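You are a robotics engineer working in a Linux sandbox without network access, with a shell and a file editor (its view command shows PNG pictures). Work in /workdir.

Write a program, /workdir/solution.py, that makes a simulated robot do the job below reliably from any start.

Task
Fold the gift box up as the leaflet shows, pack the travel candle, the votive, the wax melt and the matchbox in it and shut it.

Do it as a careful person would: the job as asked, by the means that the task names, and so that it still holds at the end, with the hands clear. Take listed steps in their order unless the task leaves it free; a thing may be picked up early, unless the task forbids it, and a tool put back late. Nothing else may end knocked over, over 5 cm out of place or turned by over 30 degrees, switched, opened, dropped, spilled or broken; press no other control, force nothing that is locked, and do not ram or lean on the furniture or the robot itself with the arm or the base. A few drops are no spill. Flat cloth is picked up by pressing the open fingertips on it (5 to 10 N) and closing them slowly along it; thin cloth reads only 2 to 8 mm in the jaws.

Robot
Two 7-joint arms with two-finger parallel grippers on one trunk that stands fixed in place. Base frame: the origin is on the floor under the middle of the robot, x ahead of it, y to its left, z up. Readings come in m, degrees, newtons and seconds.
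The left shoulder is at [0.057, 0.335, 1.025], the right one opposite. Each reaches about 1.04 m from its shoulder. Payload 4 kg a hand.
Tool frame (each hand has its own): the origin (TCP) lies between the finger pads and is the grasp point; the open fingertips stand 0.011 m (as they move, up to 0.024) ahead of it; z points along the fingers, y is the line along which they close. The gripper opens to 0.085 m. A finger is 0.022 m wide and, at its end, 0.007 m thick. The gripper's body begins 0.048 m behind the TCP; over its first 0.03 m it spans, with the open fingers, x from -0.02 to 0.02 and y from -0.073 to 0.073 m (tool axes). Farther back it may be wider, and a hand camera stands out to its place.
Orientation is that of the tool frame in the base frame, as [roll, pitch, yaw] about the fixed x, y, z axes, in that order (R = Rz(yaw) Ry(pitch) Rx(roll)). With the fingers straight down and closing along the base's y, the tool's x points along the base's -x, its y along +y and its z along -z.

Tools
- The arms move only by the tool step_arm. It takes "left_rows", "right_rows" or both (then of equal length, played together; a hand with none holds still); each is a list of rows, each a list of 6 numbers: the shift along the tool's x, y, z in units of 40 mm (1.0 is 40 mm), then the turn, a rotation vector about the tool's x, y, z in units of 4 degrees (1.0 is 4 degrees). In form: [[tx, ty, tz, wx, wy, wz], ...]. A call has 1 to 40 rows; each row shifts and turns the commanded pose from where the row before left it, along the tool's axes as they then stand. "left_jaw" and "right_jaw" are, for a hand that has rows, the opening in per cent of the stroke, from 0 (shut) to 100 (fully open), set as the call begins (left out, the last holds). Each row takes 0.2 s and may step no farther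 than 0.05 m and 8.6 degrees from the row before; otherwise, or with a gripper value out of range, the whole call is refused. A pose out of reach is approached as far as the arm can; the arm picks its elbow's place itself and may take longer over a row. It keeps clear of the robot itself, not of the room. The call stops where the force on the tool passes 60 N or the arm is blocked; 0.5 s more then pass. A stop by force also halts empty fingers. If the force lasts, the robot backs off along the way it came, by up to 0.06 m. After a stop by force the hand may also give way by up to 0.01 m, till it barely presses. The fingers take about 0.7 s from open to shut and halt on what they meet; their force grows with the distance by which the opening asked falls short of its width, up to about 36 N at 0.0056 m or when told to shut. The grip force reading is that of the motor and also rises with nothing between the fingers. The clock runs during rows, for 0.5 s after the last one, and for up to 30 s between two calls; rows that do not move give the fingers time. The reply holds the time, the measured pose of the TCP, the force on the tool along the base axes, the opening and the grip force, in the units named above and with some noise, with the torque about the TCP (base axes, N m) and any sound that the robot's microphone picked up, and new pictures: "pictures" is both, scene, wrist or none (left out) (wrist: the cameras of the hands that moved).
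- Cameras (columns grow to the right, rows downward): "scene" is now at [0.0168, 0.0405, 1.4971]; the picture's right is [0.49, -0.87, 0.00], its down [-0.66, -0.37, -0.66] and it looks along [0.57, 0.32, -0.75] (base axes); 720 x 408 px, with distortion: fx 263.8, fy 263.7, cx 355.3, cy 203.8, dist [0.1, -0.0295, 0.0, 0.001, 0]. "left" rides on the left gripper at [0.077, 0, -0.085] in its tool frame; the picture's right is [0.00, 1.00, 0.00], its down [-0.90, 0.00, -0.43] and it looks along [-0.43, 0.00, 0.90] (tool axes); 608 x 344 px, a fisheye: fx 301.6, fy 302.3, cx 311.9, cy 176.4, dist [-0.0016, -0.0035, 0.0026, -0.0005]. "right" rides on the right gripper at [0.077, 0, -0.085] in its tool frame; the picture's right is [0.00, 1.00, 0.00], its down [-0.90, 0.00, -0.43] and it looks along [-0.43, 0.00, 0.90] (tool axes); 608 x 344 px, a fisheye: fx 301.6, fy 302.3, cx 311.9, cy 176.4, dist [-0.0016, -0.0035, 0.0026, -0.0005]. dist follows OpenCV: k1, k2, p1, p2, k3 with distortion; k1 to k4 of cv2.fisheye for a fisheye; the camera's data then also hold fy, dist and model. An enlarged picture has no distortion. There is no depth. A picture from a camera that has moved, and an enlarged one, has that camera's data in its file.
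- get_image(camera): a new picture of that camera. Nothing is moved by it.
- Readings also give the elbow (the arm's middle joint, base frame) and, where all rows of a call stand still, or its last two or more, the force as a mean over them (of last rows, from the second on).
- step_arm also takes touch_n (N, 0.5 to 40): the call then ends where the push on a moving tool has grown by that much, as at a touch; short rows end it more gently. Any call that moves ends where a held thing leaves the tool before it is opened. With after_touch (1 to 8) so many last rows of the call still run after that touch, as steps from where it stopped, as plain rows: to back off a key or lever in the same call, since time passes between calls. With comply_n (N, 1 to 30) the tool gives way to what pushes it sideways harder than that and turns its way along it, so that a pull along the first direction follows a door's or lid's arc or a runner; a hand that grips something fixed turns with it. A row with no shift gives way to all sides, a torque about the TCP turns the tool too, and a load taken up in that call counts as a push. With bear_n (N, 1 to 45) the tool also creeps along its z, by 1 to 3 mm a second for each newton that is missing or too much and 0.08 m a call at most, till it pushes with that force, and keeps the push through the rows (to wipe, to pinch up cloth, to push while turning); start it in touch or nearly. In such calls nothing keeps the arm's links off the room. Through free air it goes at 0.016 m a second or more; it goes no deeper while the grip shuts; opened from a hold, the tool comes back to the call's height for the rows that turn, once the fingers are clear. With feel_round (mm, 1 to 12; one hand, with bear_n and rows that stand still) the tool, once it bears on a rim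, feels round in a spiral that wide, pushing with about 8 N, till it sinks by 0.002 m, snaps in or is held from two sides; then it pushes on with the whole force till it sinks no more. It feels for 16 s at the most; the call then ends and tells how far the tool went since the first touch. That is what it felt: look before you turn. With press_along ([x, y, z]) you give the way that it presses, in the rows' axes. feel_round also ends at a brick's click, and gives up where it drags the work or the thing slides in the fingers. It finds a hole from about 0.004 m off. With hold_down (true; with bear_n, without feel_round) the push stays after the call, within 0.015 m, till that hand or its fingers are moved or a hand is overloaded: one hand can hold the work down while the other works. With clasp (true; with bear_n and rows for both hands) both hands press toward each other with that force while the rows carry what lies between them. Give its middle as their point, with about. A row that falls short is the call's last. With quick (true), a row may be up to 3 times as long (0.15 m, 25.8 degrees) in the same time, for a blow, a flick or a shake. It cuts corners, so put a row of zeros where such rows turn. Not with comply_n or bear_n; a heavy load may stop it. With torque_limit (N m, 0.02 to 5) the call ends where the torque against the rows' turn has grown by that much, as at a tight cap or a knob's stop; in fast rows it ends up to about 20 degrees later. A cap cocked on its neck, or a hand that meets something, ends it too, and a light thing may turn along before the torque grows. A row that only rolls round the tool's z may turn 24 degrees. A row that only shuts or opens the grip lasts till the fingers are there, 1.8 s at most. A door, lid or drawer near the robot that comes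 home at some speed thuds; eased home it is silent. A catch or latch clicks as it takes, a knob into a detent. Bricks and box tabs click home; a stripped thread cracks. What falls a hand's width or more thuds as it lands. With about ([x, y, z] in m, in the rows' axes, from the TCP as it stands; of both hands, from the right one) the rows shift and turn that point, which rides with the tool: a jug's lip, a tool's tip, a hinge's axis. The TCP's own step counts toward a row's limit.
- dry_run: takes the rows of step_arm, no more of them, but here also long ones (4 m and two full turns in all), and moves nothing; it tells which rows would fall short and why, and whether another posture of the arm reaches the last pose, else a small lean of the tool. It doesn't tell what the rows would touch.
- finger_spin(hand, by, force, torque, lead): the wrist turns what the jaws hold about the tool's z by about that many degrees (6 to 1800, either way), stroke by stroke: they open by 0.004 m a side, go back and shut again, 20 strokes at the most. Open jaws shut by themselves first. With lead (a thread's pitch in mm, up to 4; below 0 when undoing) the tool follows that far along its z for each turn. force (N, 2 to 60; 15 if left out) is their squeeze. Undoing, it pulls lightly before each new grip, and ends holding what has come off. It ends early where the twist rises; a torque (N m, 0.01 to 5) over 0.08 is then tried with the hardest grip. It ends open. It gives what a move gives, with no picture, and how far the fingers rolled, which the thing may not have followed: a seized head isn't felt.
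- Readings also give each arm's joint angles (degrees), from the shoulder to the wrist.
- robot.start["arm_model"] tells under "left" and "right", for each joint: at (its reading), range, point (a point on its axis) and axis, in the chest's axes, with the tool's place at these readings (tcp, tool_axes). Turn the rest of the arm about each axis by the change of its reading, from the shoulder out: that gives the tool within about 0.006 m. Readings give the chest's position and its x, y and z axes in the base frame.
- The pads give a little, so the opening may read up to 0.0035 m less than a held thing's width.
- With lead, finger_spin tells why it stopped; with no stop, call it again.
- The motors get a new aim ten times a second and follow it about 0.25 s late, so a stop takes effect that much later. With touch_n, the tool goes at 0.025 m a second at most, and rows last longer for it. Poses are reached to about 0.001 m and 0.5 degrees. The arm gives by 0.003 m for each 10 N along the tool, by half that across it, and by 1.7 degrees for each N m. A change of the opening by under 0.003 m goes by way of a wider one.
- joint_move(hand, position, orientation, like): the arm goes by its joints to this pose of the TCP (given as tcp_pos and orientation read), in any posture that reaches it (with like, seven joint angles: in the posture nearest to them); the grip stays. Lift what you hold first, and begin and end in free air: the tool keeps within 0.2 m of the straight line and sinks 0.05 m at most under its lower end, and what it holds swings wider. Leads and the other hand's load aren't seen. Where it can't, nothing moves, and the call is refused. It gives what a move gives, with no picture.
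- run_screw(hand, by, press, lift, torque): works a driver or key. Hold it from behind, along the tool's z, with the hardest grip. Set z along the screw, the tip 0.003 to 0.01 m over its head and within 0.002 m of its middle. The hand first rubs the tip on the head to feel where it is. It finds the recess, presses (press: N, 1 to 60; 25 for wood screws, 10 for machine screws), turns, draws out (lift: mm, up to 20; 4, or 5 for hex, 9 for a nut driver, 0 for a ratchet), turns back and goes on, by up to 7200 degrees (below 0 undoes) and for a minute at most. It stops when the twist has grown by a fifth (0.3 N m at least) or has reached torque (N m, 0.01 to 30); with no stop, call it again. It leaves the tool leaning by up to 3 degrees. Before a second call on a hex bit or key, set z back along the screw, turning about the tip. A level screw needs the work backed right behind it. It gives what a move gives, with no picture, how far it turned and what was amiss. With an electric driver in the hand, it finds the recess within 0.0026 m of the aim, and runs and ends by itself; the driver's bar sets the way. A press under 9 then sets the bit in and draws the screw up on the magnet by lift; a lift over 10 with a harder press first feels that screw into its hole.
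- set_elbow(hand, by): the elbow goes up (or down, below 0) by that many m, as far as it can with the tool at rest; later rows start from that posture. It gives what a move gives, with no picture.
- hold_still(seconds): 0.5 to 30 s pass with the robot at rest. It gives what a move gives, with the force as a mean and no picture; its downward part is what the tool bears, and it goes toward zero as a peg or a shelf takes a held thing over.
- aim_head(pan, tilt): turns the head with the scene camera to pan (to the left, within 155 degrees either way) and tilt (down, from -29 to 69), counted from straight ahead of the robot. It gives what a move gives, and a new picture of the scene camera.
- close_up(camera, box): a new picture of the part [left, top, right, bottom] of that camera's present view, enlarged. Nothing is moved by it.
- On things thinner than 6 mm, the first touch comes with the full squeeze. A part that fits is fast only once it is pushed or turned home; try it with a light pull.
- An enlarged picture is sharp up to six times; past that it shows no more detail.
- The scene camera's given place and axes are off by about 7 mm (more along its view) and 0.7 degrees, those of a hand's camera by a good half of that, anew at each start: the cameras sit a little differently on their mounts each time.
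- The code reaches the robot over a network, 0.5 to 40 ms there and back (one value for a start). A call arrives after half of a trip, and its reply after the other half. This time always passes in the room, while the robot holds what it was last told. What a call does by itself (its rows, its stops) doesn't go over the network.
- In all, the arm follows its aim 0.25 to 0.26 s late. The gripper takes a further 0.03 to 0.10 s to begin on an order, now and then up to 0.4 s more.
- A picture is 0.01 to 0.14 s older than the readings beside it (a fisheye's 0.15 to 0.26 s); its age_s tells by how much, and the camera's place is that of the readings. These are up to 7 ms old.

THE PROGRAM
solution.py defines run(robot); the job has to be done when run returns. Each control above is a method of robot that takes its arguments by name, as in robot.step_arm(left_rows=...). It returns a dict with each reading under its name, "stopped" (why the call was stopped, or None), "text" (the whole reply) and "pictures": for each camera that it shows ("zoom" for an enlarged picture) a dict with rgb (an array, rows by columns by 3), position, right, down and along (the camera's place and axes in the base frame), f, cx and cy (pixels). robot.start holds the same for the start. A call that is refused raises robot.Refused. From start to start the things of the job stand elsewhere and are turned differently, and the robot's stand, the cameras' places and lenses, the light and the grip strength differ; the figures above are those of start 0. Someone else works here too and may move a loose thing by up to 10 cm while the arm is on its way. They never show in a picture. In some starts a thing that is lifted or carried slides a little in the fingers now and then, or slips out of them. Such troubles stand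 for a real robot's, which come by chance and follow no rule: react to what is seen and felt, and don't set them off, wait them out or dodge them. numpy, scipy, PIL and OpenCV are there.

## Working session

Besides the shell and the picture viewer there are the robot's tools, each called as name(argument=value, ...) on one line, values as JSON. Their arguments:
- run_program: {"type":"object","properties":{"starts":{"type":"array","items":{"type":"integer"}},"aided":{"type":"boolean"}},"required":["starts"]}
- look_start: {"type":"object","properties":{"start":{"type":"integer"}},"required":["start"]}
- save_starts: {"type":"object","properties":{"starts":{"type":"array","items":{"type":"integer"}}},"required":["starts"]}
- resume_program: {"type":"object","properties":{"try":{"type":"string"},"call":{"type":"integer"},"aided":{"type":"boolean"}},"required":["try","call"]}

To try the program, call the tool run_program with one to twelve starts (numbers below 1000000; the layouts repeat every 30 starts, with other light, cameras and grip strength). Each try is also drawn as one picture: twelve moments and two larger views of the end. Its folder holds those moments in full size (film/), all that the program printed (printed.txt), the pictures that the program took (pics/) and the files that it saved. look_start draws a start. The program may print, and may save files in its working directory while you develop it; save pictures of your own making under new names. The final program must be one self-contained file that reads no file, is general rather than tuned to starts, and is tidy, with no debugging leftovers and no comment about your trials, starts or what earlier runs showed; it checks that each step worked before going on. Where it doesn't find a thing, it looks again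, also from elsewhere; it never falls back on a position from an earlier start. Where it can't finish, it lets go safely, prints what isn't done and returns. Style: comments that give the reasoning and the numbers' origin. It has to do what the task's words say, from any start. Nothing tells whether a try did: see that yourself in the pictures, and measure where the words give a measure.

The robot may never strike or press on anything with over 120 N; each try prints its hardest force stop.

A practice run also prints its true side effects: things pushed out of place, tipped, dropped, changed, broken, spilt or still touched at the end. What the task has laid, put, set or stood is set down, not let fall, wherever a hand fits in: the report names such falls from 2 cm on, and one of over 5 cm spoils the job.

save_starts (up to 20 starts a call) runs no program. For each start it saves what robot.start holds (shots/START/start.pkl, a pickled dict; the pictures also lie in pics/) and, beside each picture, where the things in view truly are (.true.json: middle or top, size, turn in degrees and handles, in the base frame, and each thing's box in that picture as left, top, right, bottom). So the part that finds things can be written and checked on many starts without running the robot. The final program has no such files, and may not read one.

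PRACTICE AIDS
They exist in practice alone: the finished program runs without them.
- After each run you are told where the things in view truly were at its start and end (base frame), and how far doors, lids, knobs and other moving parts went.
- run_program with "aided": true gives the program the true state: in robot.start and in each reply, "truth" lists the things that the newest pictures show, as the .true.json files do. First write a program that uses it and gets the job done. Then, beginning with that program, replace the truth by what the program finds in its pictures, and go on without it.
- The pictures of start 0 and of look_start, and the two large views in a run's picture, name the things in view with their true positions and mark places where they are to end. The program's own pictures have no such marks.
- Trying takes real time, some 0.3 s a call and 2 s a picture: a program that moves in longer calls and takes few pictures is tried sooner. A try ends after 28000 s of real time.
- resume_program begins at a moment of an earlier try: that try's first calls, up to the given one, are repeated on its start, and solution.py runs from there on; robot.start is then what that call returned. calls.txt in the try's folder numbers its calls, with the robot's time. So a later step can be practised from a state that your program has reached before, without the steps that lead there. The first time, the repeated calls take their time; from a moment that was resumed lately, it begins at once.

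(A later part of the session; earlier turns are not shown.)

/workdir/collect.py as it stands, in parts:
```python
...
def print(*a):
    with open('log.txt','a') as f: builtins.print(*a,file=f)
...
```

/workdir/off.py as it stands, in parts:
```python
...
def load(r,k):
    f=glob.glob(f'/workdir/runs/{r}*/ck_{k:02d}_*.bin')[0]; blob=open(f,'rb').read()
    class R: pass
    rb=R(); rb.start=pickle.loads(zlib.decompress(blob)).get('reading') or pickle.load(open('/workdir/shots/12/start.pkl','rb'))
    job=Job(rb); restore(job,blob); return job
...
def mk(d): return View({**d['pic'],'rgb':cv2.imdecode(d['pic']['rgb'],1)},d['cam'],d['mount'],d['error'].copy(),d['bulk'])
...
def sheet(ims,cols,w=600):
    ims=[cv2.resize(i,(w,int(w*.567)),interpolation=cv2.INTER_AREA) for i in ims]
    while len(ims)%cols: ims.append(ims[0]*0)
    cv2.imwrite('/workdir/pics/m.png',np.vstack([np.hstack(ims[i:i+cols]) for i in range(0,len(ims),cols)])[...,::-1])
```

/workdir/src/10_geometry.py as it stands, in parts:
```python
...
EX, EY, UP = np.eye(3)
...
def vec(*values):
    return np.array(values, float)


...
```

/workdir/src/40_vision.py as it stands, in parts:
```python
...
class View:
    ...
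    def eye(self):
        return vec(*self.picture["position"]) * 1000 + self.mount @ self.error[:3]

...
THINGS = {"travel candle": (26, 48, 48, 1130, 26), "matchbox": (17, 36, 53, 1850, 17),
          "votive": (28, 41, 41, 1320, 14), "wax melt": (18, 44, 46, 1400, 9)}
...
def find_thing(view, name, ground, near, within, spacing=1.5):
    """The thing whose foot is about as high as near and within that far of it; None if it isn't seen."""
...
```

```bash
cd /workdir; grep -B3 -A2 "find_again\|held thing left\|thud" runs/07[0-3]*/log.txt runs/06[2-3]*/log.txt | grep -v "look\|elbow" | cut -c1-230 | head -60; sed -n '1,/^THINGS/p' src/40_*
```

```text
runs/070_start62/log.txt-[210 337s]   hold 1.2s worker left cam (-90, -180) margin 16 holder [-6.  29.6  7.4] [  3.5 -36.   45.6] [-0.3  0.2 20.2]
runs/070_start62/log.txt:[220 360s]     STOP stopped in row 4 (left hand): the held thing left the tool; the commanded pose is now the measured one
runs/070_start62/log.txt:[222 363s]     STOP stopped in row 3 (left hand): the held thing left the tool; the commanded pose is now the measured one
runs/070_start62/log.txt-[233 384s]     heard: click, click
--
runs/070_start63/log.txt-[240 406s]   hold 1.0s worker left cam (-90, -180) margin 16 holder [13.4 27.3  7.2] [  2.6 -35.8  44.5] [ 1.3  0.5 21.6]
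runs/070_start63/log.txt:[246 421s]     STOP stopped in row 2 (left hand): the held thing left the tool; the commanded pose is now the measured one
--
runs/070_start64/log.txt-[370 626s]   hold 1.0s worker right cam (-90, -180) margin 16 holder [-18.  -13.4   7.3] [15.4 23.6 46.6] [ 0.5  0.1 22.6]
runs/070_start64/log.txt-[382 653s] STEP 13 pack_next pack the travel candle
runs/070_start64/log.txt:[387 664s]   find_again travel candle matchbox[ 2.3 -2.9] votive[ 3.1 -1.4] WM[-4. -1.] TC[-3.   2.1]
runs/070_start64/log.txt-[394 676s]   pick travel candle left (array([679.5, 379.7, 739.7]), array([-0.5,  0.3]), array([ 0.,  0., 15.])) 47.1
--
runs/070_start66/log.txt-[162 286s]   hold 0.9s worker left cam (90, 180) margin 4 holder [10.5 29.5  8.3] [-35.5   4.2 213.1] [ 0.9  0.  18.7]
runs/070_start66/log.txt:[174 313s]     STOP stopped in row 4 (left hand): the held thing left the tool; the commanded pose is now the measured one
runs/070_start66/log.txt:[177 321s]     STOP stopped in row 3 (left hand): the held thing left the tool; the commanded pose is now the measured one
--
runs/070_start66/log.txt-[193 336s]   hold 1.0s worker left cam (90, 180) margin 9 holder [ 8.8 28.9  8.2] [-36.    4.5 213.2] [ 1.5  0.8 18.6]
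runs/070_start66/log.txt:[201 360s]     STOP stopped in row 4 (left hand): the held thing left the tool; the commanded pose is now the measured one
--
runs/070_start66/log.txt-[217 376s]   hold 1.0s worker left cam (90, 180) margin 9 holder [ 8.1 31.1  8.2] [-35.7   4.7 213.2] [ 1.   1.6 18.8]
runs/070_start66/log.txt:[226 401s]     STOP stopped in row 4 (left hand): the held thing left the tool; the commanded pose is now the measured one
--
runs/070_start66/log.txt-[242 417s]   hold 1.2s worker left cam (90, 180) margin 9 holder [ 9.9 30.1  8.1] [-36.    4.7 212.5] [ 0.6 -0.1 19.7]
runs/070_start66/log.txt:[250 441s]     STOP stopped in row 4 (left hand): the held thing left the tool; the commanded pose is now the measured one
runs/070_start66/log.txt-[256 444s] FAILED Failed('the card did not stay folded') fold_next:2094 < attempt:2100 < run:2220
--
runs/070_start72/log.txt-[45 85s]   set_down wax melt [ 605.  -190.   739.7] high 0.0
runs/070_start72/log.txt:[54 106s]     STOP stopped in row 3 (right hand): the held thing left the tool; the commanded pose is now the measured one
runs/070_start72/log.txt-[58 108s]   stageplan 0.4s goal [ 550.  -325.   739.7   87.2] [10, 16, -36, 16, -20, -100, -100, -100, 16, 9, -100, -66]
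--
runs/070_start75/log.txt-[203 383s]   hold 4.0s worker right cam (-90, -180) margin 11 holder [10.4 35.7  9. ] [ -34.5  -10.2 -164. ] [-0.5  0.2 18.7]
runs/070_start75/log.txt:[216 412s]     STOP stopped in row 1 (right hand): the held thing left the tool; the commanded pose is now the measured one
runs/070_start75/log.txt:[218 414s]     STOP stopped in row 3 (right hand): the held thing left the tool; the commanded pose is now the measured one
runs/070_start75/log.txt-[234 431s]   hold 3.1s worker right cam (-90, -180) margin 11 holder [ 9.6 34.9  9.1] [ -34.6   -9.6 -164.3] [ 0.   0.3 18.7]
runs/070_start75/log.txt:[241 450s]     STOP stopped in row 1 (right hand): the held thing left the tool; the commanded pose is now the measured one
--
runs/071_start63/log.txt-[225 308s] split:2259 L[  0.1 -51.1   3.8]F[-2.  6.  8.] R[14.5 25.7  7. ]F[-1.  2. 28.] w36.4,0.0 g3 base=0 front=91 top=97 inner=55 LS=91 RS=91 LFE=90 RFE=90 box [-1.7  3.4] -0.0
runs/071_start63/log.txt-[229 310s] split:2259 L[ -0.2 -52.4   3.6]F[-3. 11.  5.] R[14.9 26.2  7. ]F[-1.  0. 28.] w36.0,0.0 g2 base=0 front=88 top=97 inner=58 LS=91 RS=91 LFE=89 RFE=89 box [-1.2  1.2] 1.0
runs/071_start63/log.txt-[233 317s] work:1292 L[ -0.1 -46.4   9.1]F[1. 3. 6.] R[15. 26.  7.]F[-1.  0. 28.] w37.1,0.0 g1 base=0 front=87 top=97 inner=42 LS=91 RS=91 LFE=89 RFE=89 box [-1.2  1.2] 1.0
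runs/071_start63/log.txt:[234 318s]     STOP stopped in row 4 (left hand): the held thing left the tool; the commanded pose is now the measured one
runs/071_start63/log.txt-[238 320s] split:2259 L[-25.7 -55.7  67.6]F[-1.  0.  0.] R[15.  28.1  7.2]F[-2. -5. 27.] w30.4,0.0 g0 base=0 front=52 top=57 inner=29 LS=85 RS=85 LFE=91 RFE=91 box [-1.8 -4.8] -0.0
runs/071_start63/log.txt-[241 320s] split:2259 L[-25.7 -55.7  67.6]F[-1.  0.  0.] R[15.  28.1  7.2]F[-2. -5. 27.] w30.4,0.0 g0 base=0 front=52 top=57 inner=29 LS=85 RS=85 LFE=91 RFE=91 box [-1.8 -4.8] -0.0
--
runs/071_start66/log.txt-[217 313s] split:2259 L[ -0.1 -48.   40.1]F[ 1. -2.  6.] R[ 8.2 29.3  7.7]F[-1.  3. 27.] w0.0,0.0 g21 base=0 front=92 top=71 inner=16 LS=83 RS=83 LFE=104 RFE=104 box [0.5 1.6] 0.1
runs/071_start66/log.txt-[221 316s] split:2259 L[ -0.4 -46.   40.1]F[-1.  0.  7.] R[ 8.1 29.2  7.7]F[-1.  1. 28.] w0.0,0.0 g22 base=0 front=91 top=71 inner=15 LS=83 RS=83 LFE=103 RFE=103 box [0.5 1.6] 0.1
runs/071_start66/log.txt-[225 320s] split:2259 L[ -0.2 -51.4  13.1]F[ 6. -1. 17.] R[ 7.4 29.4  7.7]F[-1.  1. 26.] w36.3,0.0 g14 base=0 front=89 top=60 inner=101 LS=85 RS=84 LFE=90 RFE=90 box [0.5 1.6] 0.1
runs/071_start66/log.txt:[226 322s]     STOP stopped in row 4 (left hand): the held thing left the tool; the commanded pose is now the measured one
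runs/071_start66/log.txt-[230 323s] press:776 L[ -0.8 -54.5   6.9]F[-1. -5.  6.] R[ 6.9 29.4  7.8]F[-2.  2. 27.] w34.9,0.0 g12 base=0 front=83 top=21 inner=59 LS=84 RS=85 LFE=91 RFE=90 box [0.5 1.6] 0.1
runs/071_start66/log.txt-[233 323s] press:776 L[ -0.8 -54.5   6.9]F[-1. -5.  6.] R[ 6.9 29.4  7.8]F[-2.  2. 27.] w34.9,0.0 g12 base=0 front=85 top=22 inner=55 LS=84 RS=85 LFE=91 RFE=90 box [0.5 1.6] 0.1
runs/071_start66/log.txt-[237 325s] split:2259 L[ -0.6 -56.    6.1]F[ 3. -5. 12.] R[ 6.9 29.4  7.8]F[-2.  1. 27.] w31.7,0.0 g14 base=0 front=84 top=14 inner=62 LS=84 RS=85 LFE=91 RFE=90 box [0.5 1.6] 0.1
runs/071_start66/log.txt-[241 327s] split:2259 L[ -1.  -60.6   5.4]F[ 2. -4.  8.] R[ 7.  29.4  7.8]F[-2.  2. 27.] w30.7,0.0 g13 base=0 front=77 top=16 inner=67 LS=84 RS=85 LFE=91 RFE=90 box [0.5 1.6] 0.1
runs/071_start66/log.txt-[245 329s] work:1292 L[ -0.7 -60.7   5.8]F[-1. -1. -0.] R[ 7.  29.4  7.8]F[-2.  2. 27.] w31.6,0.0 g3 base=0 front=71 top=30 inner=54 LS=84 RS=85 LFE=91 RFE=90 box [0.5 1.6] 0.1
runs/071_start66/log.txt:[246 331s]     STOP stopped in row 3 (left hand): the held thing left the tool; the commanded pose is now the measured one
runs/071_start66/log.txt-[250 332s] split:2259 L[-27.1 -62.1  69.4]F[0. 0. 0.] R[ 6.9 28.8  7.8]F[-2.  2. 27.] w30.0,0.0 g0 base=0 front=52 top=29 inner=41 LS=84 RS=83 LFE=91 RFE=90 box [0.1 2.5] -0.9
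runs/071_start66/log.txt-[253 332s] split:2259 L[-27.1 -62.1  69.4]F[0. 0. 0.] R[ 6.9 28.8  7.8]F[-2.  2. 27.] w30.0,0.0 g0 base=0 front=52 top=29 inner=41 LS=84 RS=83 LFE=91 RFE=90 box [0.1 2.5] -0.9
--
runs/072_start63/log.txt-[212 308s] split:2270 L[  1.4 -49.8   9.8]F[ 3.  4. 15.] R[13.7 26.8  6.9]F[-2.  2. 28.] w39.8,0.0 g14 front=89 top=99 inner=55 LS=91 RS=91 box [-1.3  2.3] -0.0
runs/072_start63/log.txt-[215 310s] split:2270 L[  1.2 -50.1   9.4]F[ 1. 11. 12.] R[13.8 26.7  6.9]F[-1.  2. 28.] w40.1,0.0 g14 front=88 top=99 inner=56 LS=91 RS=91 box [-1.3  2.3] -0.0
runs/072_start63/log.txt-[218 317s] work:1303 L[  1.2 -50.    9.9]F[-1.  0.  3.] R[13.9 26.5  6.9]F[-1.  2. 28.] w40.1,0.0 g5 front=88 top=98 inner=55 LS=91 RS=91 box [-1.3  2.3] -0.0
# ---------------------------------------------------------------------------------------------
# Seeing
# ---------------------------------------------------------------------------------------------

# Colours as (log red/green, log blue/green), less those of the picture's greys. Taken that way
# they vary by about 0.03 between cameras and lights. The candle's is its label's, the matchbox's its top's.
COLOURS = {"grey": (0, 0), "card": (0.30, 0.06), "travel candle": (0.14, -0.26), "votive": (0.23, -0.70),
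           "wax melt": (0.19, 0.32), "matchbox": (-0.28, 0.30)}
LABEL = {name: number for number, name in enumerate([*COLOURS, "dark"])}

# The task gives a good half of 7 mm and 0.7 degrees as a hand camera's error, and all of it for the
# scene camera.
ERROR_SPREAD = np.repeat([[5, 0.4], [8, 0.7]], 3, axis=1)

RIM = [along_outline(panel[3], 6) for panel in PANELS.values()]
RIM_PANEL = np.repeat(np.arange(len(RIM)), [len(rim) for rim in RIM])
RIM_ENDS = np.cumsum([len(rim) for rim in RIM])[:-1]
RIM = np.vstack(RIM)


def card_rim(maps, eye):
    """The rim of each panel's face toward the eye. The cut edges are brown and don't count."""
    axes, shifts = (np.array(part) for part in zip(*maps.values()))
    from_above = ((eye - shifts) * axes[:, :, 2]).sum(1) > THICK / 2
    shifts = shifts + axes[:, :, 2] * THICK * from_above[:, None]
    return (axes[RIM_PANEL] @ RIM[:, :, None])[:, :, 0] + shifts[RIM_PANEL]


def closed(mask, size=5):
    return cv2.morphologyEx(mask.astype(np.uint8), cv2.MORPH_CLOSE, np.ones((size, size), np.uint8)) > 0


def depth_in(mask):
    return cv2.distanceTransform(mask.astype(np.uint8), cv2.DIST_L2, 5)


class View:
    """A picture with its pixels sorted by colour.

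    error holds the camera's shift and turn on its mount, in the mount's axes. blockers are spheres
    round what may hide the card.
    """

    def __init__(self, picture, camera, mount, error, blockers):
        self.picture, self.camera, self.mount, self.error = picture, camera, mount, error
        self.smooth = cv2.GaussianBlur(np.asarray(picture["rgb"], np.float32), (0, 0), 0.7) + 4
        light = self.smooth.mean(2)
        colour = np.log(self.smooth[..., [0, 2]] / self.smooth[..., 1:2])
        greys = (light > 80) & (np.abs(colour[..., 0]) < 0.2) & (np.abs(colour[..., 1] + 0.1) < 0.3)
        if not greys.any():
            raise Failed("a picture shows nothing to judge its colours by")
        colour -= np.median(colour[greys], axis=0)
        self.light = light / np.median(light[greys])
        self.labels = np.argmin([((colour - known) ** 2).sum(2) for known in COLOURS.values()], 0).astype(np.uint8)
        self.labels[self.light < 0.33] = LABEL["dark"]
        self.pink = closed(self.labels == LABEL["card"])  # closed over the creases and the slits
        self.blocked = self.discs(blockers + [0, 0, 0, 3])
        self.hidden = (self.blocked | ~closed(self.labels != LABEL["dark"], 9)) & ~self.pink
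        self.usable = depth_in(np.pad(~self.hidden, 1))[1:-1, 1:-1] > 3
        # The distance to the pink's outline, with hidden pixels taken to be like their nearest neighbours.
        nearest = ndimage.distance_transform_edt(self.hidden, return_distances=False, return_indices=True)
        filled = self.pink[tuple(nearest)]
        signed = np.where(filled, 0.5 - depth_in(filled), depth_in(~filled) - 0.5)
        self.outline_distance = cv2.GaussianBlur(signed.clip(-200, 200), (0, 0), 0.8)

    def eye(self):
        return vec(*self.picture["position"]) * 1000 + self.mount @ self.error[:3]

    def project(self, points):
        """The columns and rows of points, by OpenCV's lens models; far off the picture if behind it."""
        p = self.picture
        axes = turn(self.mount @ self.error[3:]) @ np.column_stack([p["right"], p["down"], p["along"]])
        x, y, z = np.moveaxis((points - self.eye()) @ axes, -1, 0)
        k = p.get("dist")
        if p.get("model") == "fisheye":
            off = np.hypot(x, y) + 1e-9
            angle = np.arctan2(off, z)
            scale = angle * np.polyval([*k[::-1], 1], np.minimum(angle, 1.3) ** 2) / off
            x, y = x * scale, y * scale
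        else:
            x, y = x / np.maximum(z, 1), y / np.maximum(z, 1)
            if k is not None:
                r2 = np.minimum(x * x + y * y, 3)
                scale = np.polyval([k[4], k[1], k[0], 1], r2) + 2 * np.clip(k[2] * y + k[3] * x, -0.1, 0.1)
                x, y = x * scale + k[3] * r2, y * scale + k[2] * r2
        return np.stack([p["cx"] + p["f"] * x, p["cy"] + p.get("fy", p["f"]) * y], -1).clip(-5000, 5000)

    def discs(self, spheres):
        mask = np.zeros(self.labels.shape, np.uint8)
        rays = spheres[:, :3] - self.eye()
        distance = np.linalg.norm(rays, axis=1)
        ahead = (rays @ self.picture["along"] > 0.3 * distance) & (distance > spheres[:, 3] * 1.05)
        across = np.cross(rays, self.picture["down"] + 0.01 * np.asarray(self.picture["right"]))
        across /= np.linalg.norm(across, axis=1, keepdims=True)
        upward = np.cross(rays, across) / distance[:, None]
        ring = toward(np.arange(0, 360, 30))
        for centre, radius, a, b, far in zip(*(part[ahead] for part in (spheres[:, :3], spheres[:, 3], across, upward, distance))):
            rim = centre + radius / np.sqrt(1 - (radius / far) ** 2) * (ring[:, :1] * a + ring[:, 1:2] * b)
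            cv2.fillPoly(mask, [self.project(rim).round().astype(np.int32)], 1)
        return mask > 0

    def sample(self, image, points, outside=0):
        """An image's values where points are seen."""
        at = np.atleast_3d(self.project(points).reshape(-1, points.shape[-2], 2)).astype(np.float32)
        values = cv2.remap(image, at, None, cv2.INTER_NEAREST, borderValue=outside)
        return values.reshape(points.shape[:-1] + image.shape[2:])

    def drawn(self, card):
        """The card's silhouette, and the pixels of its rim points."""
        pixels = self.project(card_rim(card.maps(), self.eye()))
        mask = np.zeros(self.labels.shape, np.uint8)
        for face in np.split((pixels * 8).round().astype(np.int32), RIM_ENDS):
            cv2.fillPoly(mask, [face], 1, shift=3)
        return mask > 0, pixels

    def area_per_pixel(self, card):
        return (np.linalg.norm(card.frame()[:3] - self.eye()) / self.picture["f"]) ** 2

    def outline_points(self, card):
        """Which rim points lie on the silhouette's outline, where nothing hides it."""
        mask, pixels = self.drawn(card)
        pixels = pixels[None].astype(np.float32)
        depth = cv2.remap(depth_in(closed(mask)), pixels, None, cv2.INTER_LINEAR, borderValue=9)[0]
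        usable = cv2.remap(self.usable.astype(np.uint8), pixels, None, cv2.INTER_NEAREST)[0]
        return (depth < 1.8) & (usable > 0)

    def offsets(self, maps, chosen):
        """How many pixels those rim points lie outside the pink."""
        pixels = self.project(card_rim(maps, self.eye())[chosen])
        return ndimage.map_coordinates(self.outline_distance, pixels.T[::-1], order=1, mode="nearest")


def agreement(card, views):
    """The area in square mm where the model covers pink, less that where it covers something else."""
    total = 0.0
    for view in views:
        mask = view.drawn(card)[0]
        total += (2 * np.count_nonzero(mask & view.pink) - np.count_nonzero(mask & ~view.hidden)) * view.area_per_pixel(card)
    return total


def scanned(card, views, name, values, reluctance=0.5):
    """The card with that one value tried in turn; the present one is kept unless another is clearly better."""
    trials = [card] + [card.changed({name: value}) for value in values]
    return max(trials, key=lambda trial: agreement(trial, views) - reluctance * abs(trial[name] - card[name]))


def fitted(card, views, spread, errors=None, prior=None):
    """Fit the card's outline to the pink one by robust Gauss-Newton steps.

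    spread names the values to fit, with how far each may be from the prior's. errors, if given, are
    the cameras' mounting errors and are fitted too, in place. Returns the card, the share of its
    visible outline that lies within 2 pixels or 2.5 mm of the pink's, and how uncertain each value remains.
    """
    names, cameras = list(spread), sorted({view.camera for view in views}) if errors else []
    x = np.concatenate([[card[name] for name in names]] + [errors[camera] for camera in cameras])
    expected = np.r_[[(prior or card)[name] for name in names], np.zeros(6 * len(cameras))]
    sigma = np.concatenate([list(spread.values())] + [ERROR_SPREAD[int(camera == "scene")] for camera in cameras])

    def unpack(x):
        for i, camera in enumerate(cameras):
            errors[camera][:] = x[len(names) + 6 * i:][:6]
        return card.changed(dict(zip(names, x)))

    def offsets(x):
        maps = unpack(x).maps()
        return np.concatenate([view.offsets(maps, part) for view, part in zip(views, chosen)])

    for pixels in (12, 6, 3, 2, 1.5) if not errors else (20, 12, 6, 3, 2, 1.5, 1.5):
        chosen = [view.outline_points(unpack(x)) for view in views]
        for _ in range(2):
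            now = offsets(x)
            slopes = np.stack([(offsets(x + 0.1 * unit) - now) / 0.1 for unit in np.eye(len(x))], 1)
            # Neighbouring points share their errors, so ten of them count as one.
            weights = 0.1 / (1 + (now / pixels) ** 2) ** 2
            stiffness = slopes.T @ (slopes * weights[:, None]) + np.diag(sigma ** -2.0)
            x = x - np.linalg.solve(stiffness, slopes.T @ (weights * now) + (x - expected) / sigma ** 2)
    sizes = np.concatenate([np.linalg.norm(card_rim(unpack(x).maps(), view.eye())[part] - view.eye(), axis=1) / view.picture["f"]
                            for view, part in zip(views, chosen)])
    close = np.abs(offsets(x)) < np.maximum(2, 2.5 / sizes)
    doubt = dict(zip(names, np.sqrt(np.diag(np.linalg.inv(stiffness)))))
    return unpack(x), close.sum() / max(len(close), 40), doubt


def plane_grid(centre, half, spacing):
    """Points on the level plane through centre; the first index runs along x, the second along y."""
    steps = np.arange(-half, half + spacing / 2, spacing)
    return centre + np.stack([*np.meshgrid(steps, steps, indexing="ij"), np.zeros((len(steps),) * 2)], -1)


def find_blank(view, table, doubt):
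    """The flat blank as the pink patch of about its area, 690 square cm; None if there is none."""
    grid = plane_grid(vec(500, 0, table + THICK), 1000, 4)
    patches, count = ndimage.label(ndimage.binary_opening(view.sample(view.pink.astype(np.uint8), grid), iterations=2))
    areas = np.bincount(patches.ravel())[1:] * 16
    if not count or areas.max() < 40000:
        return None
    middle = grid[patches == np.argmax(areas) + 1].mean(0)
    offset = Card(dict(x=0, y=0, z=0, yaw=0)).points().mean(0)[1]
    fits = []
    for half in (0, 180):  # the outline is nearly the same end for end, so both ways are fitted
        trials = [Card(dict(zip("xyz", middle - toward(yaw + 90) * offset), z=table, yaw=yaw))
                  for yaw in range(half, half + 180, 6)]
        rough = max(trials, key=lambda card: agreement(card, [view]))
        fits.append(fitted(rough, [view], dict(x=30, y=30, yaw=15, z=doubt)))
    card, share, _ = max(fits, key=lambda fit: fit[1])
    return card if share > 0.7 else None


class TableMap:
    """Where the table is bare, and a cloud of points over whatever else stands on it."""

    SPACING = 5.0

    def __init__(self, view, blank):
        self.view, self.level = view, blank["z"]
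        self.grid = plane_grid(vec(500, -100, self.level), 900, self.SPACING)
        # The table is the smooth grey round the blank. Even against the grey wall its edge is a step
        # of over 2 per cent a pixel. Its holes are the blank and the loose things.
        steps = np.hypot(*(cv2.Sobel(np.log(view.smooth), -1, dx, 1 - dx) for dx in (0, 1))).max(2) / 8
        plain = (steps < 0.014) & (view.labels == LABEL["grey"]) & (view.light > 0.55) & ~view.blocked
        patches = view.sample(ndimage.label(ndimage.binary_opening(plain, iterations=2))[0].astype(np.float32), self.grid).astype(int)
        self.card = self.flat(view.drawn(blank)[0])
        beside = np.bincount(patches[self.grown(self.card, 40)], minlength=2)[1:]
        bare = self.grown(np.isin(patches, 1 + np.flatnonzero(beside > 0.1 * beside.max())), 7)
        hull = np.zeros(bare.shape, np.uint8)
        self.top = cv2.fillConvexPoly(hull, cv2.convexHull(np.argwhere(bare)[:, ::-1].astype(np.int32)), 1) > 0
        self.open_ground = bare | (self.grown(self.card, 20) & self.top)
        self.room, self.points = None, None

    def flat(self, mask):
        return self.view.sample(mask.astype(np.uint8), self.grid) > 0

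    def grown(self, mask, radius):
        return depth_in(~mask) * self.SPACING <= radius

    def opened(self, mask, radius):
        return self.grown(depth_in(mask) * self.SPACING > radius, radius)

    def at(self, image, points):
        cells = np.round((points[..., :2] - self.grid[0, 0, :2]) / self.SPACING).astype(int)
        return image[tuple(np.moveaxis(cells.clip(0, len(image) - 1), -1, 0))]

    def complete(self, things):
        """Count the places of the loose things as bare, and raise obstacles over the rest."""
        view = self.view
        loose = self.flat(view.discs(np.array([(*thing.middle(), 48) for thing in things])))
        free = ~self.opened(~(self.open_ground | (loose & self.top)), 9)
        self.room = depth_in(free) * self.SPACING
        floor = self.flat((view.light < 0.65) & np.isin(view.labels, (LABEL["grey"], LABEL["dark"]))) & ~self.top
        clear = free | floor | loose | self.grown(self.card, 10)
        # What is narrower than 30 mm is the table's own edge or a leg; what is nearer than 230 mm, the robot.
        taken = self.opened(self.flat(~view.blocked) & ~clear, 15) & (self.grid[..., 0] > 230)
        # One picture has no depth, so each thing is taken to be as tall as its outline allows, up to the leaflet's 270 mm.
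        columns = self.grid[::3, ::3][taken[::3, ::3]][:, None] + np.arange(0, 280, 18.0)[:, None] * UP
        eye = view.eye()
        behind = eye + (columns - eye) * ((eye[2] - self.level) / (eye[2] - columns[..., 2:]))
        self.points = columns[np.cumsum(self.at(clear, behind), axis=1) == 0]


# Each thing's height, the width at which it is gripped, its length across that, and the area
# and height of the patch of its colour. The votive and the melt show their sides too.
THINGS = {"travel candle": (26, 48, 48, 1130, 26), "matchbox": (17, 36, 53, 1850, 17),
```

```bash
cd /workdir; cat > tsag.py <<'E'
exec(open('/workdir/off.py').read())
import re
class G:
    open_ground=None
    def at(s,i,p): return np.ones(p.shape[:-1])
ims=[]
for r in sorted(glob.glob('/workdir/runs/07[03]*')):
    V=pickle.load(open(r+'/views.pkl','rb')); out=[]
    for d in V:
        if d['cam']=='scene': continue
        hand=d['cam']; b=d['bulk'][:len(d['bulk'])//2] if hand=='left' else d['bulk'][len(d['bulk'])//2:]
        tip=b[:2,:3].mean(0)-UP*12
        for name in THINGS:
            t=d['truth'].get(name)
            if name in d['fresh'] and t['foot_top_z'][0]>.765 and np.linalg.norm(vec(*t['centre'])[:2]*1000-tip[:2])<15:
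                v=mk(d); s=find_thing(v,name,G(),tip,40,1.0)
                true=tip[2]-t['foot_top_z'][0]*1000
                if s is None: out.append(f'{name[:4]}:{true:.0f}/None'); ims.append(np.array(v.picture['rgb'])); continue
                ray=v.eye()-tip-UP*THINGS[name][4]
                out.append(f"{name[:4]}:{true:.0f}/{(s.foot-tip)[:2]@ray[:2]*ray[2]/(ray[:2]@ray[:2]):.1f}")
                if len(ims)<4 or true>8: ims.append(np.array(v.picture['rgb']))
    print(r[14:],' '.join(out))
sheet(ims[:9],3,480)
E
python3 tsag.py
```

```text
070_start61 
070_start62 trav:1/1.0 voti:1/-5.3 wax :-0/3.4 matc:2/0.8
070_start63 
070_start64 trav:0/-1.3 voti:0/-0.3 wax :-0/-0.2 matc:2/5.0
070_start66 
070_start67 
070_start72 trav:0/2.2 voti:2/1.9 wax :1/2.8 matc:-0/-0.3
070_start75 
073_start63 trav:1/0.5 voti:-0/2.5 wax :0/3.0 matc:0/-0.6
073_start66 trav:0/-0.0 voti:-0/-2.8 wax :0/-3.4 matc:1/3.9
073_start67 trav:-0/-0.6 voti:0/-2.2 wax :1/1.7 matc:4/2.8
073_start75 
073_start79 trav:1/3.0 voti:0/-1.9 wax :1/-1.0
073_start82 trav:15/12.1 trav:15/12.7
073_start84 trav:-0/0.2 voti:-1/1.9 wax :-0/0.2 matc:2/0.7
073_start85 trav:0/-0.5 voti:0/-0.5 wax :-0/-0.9 matc:1/-0.1
```

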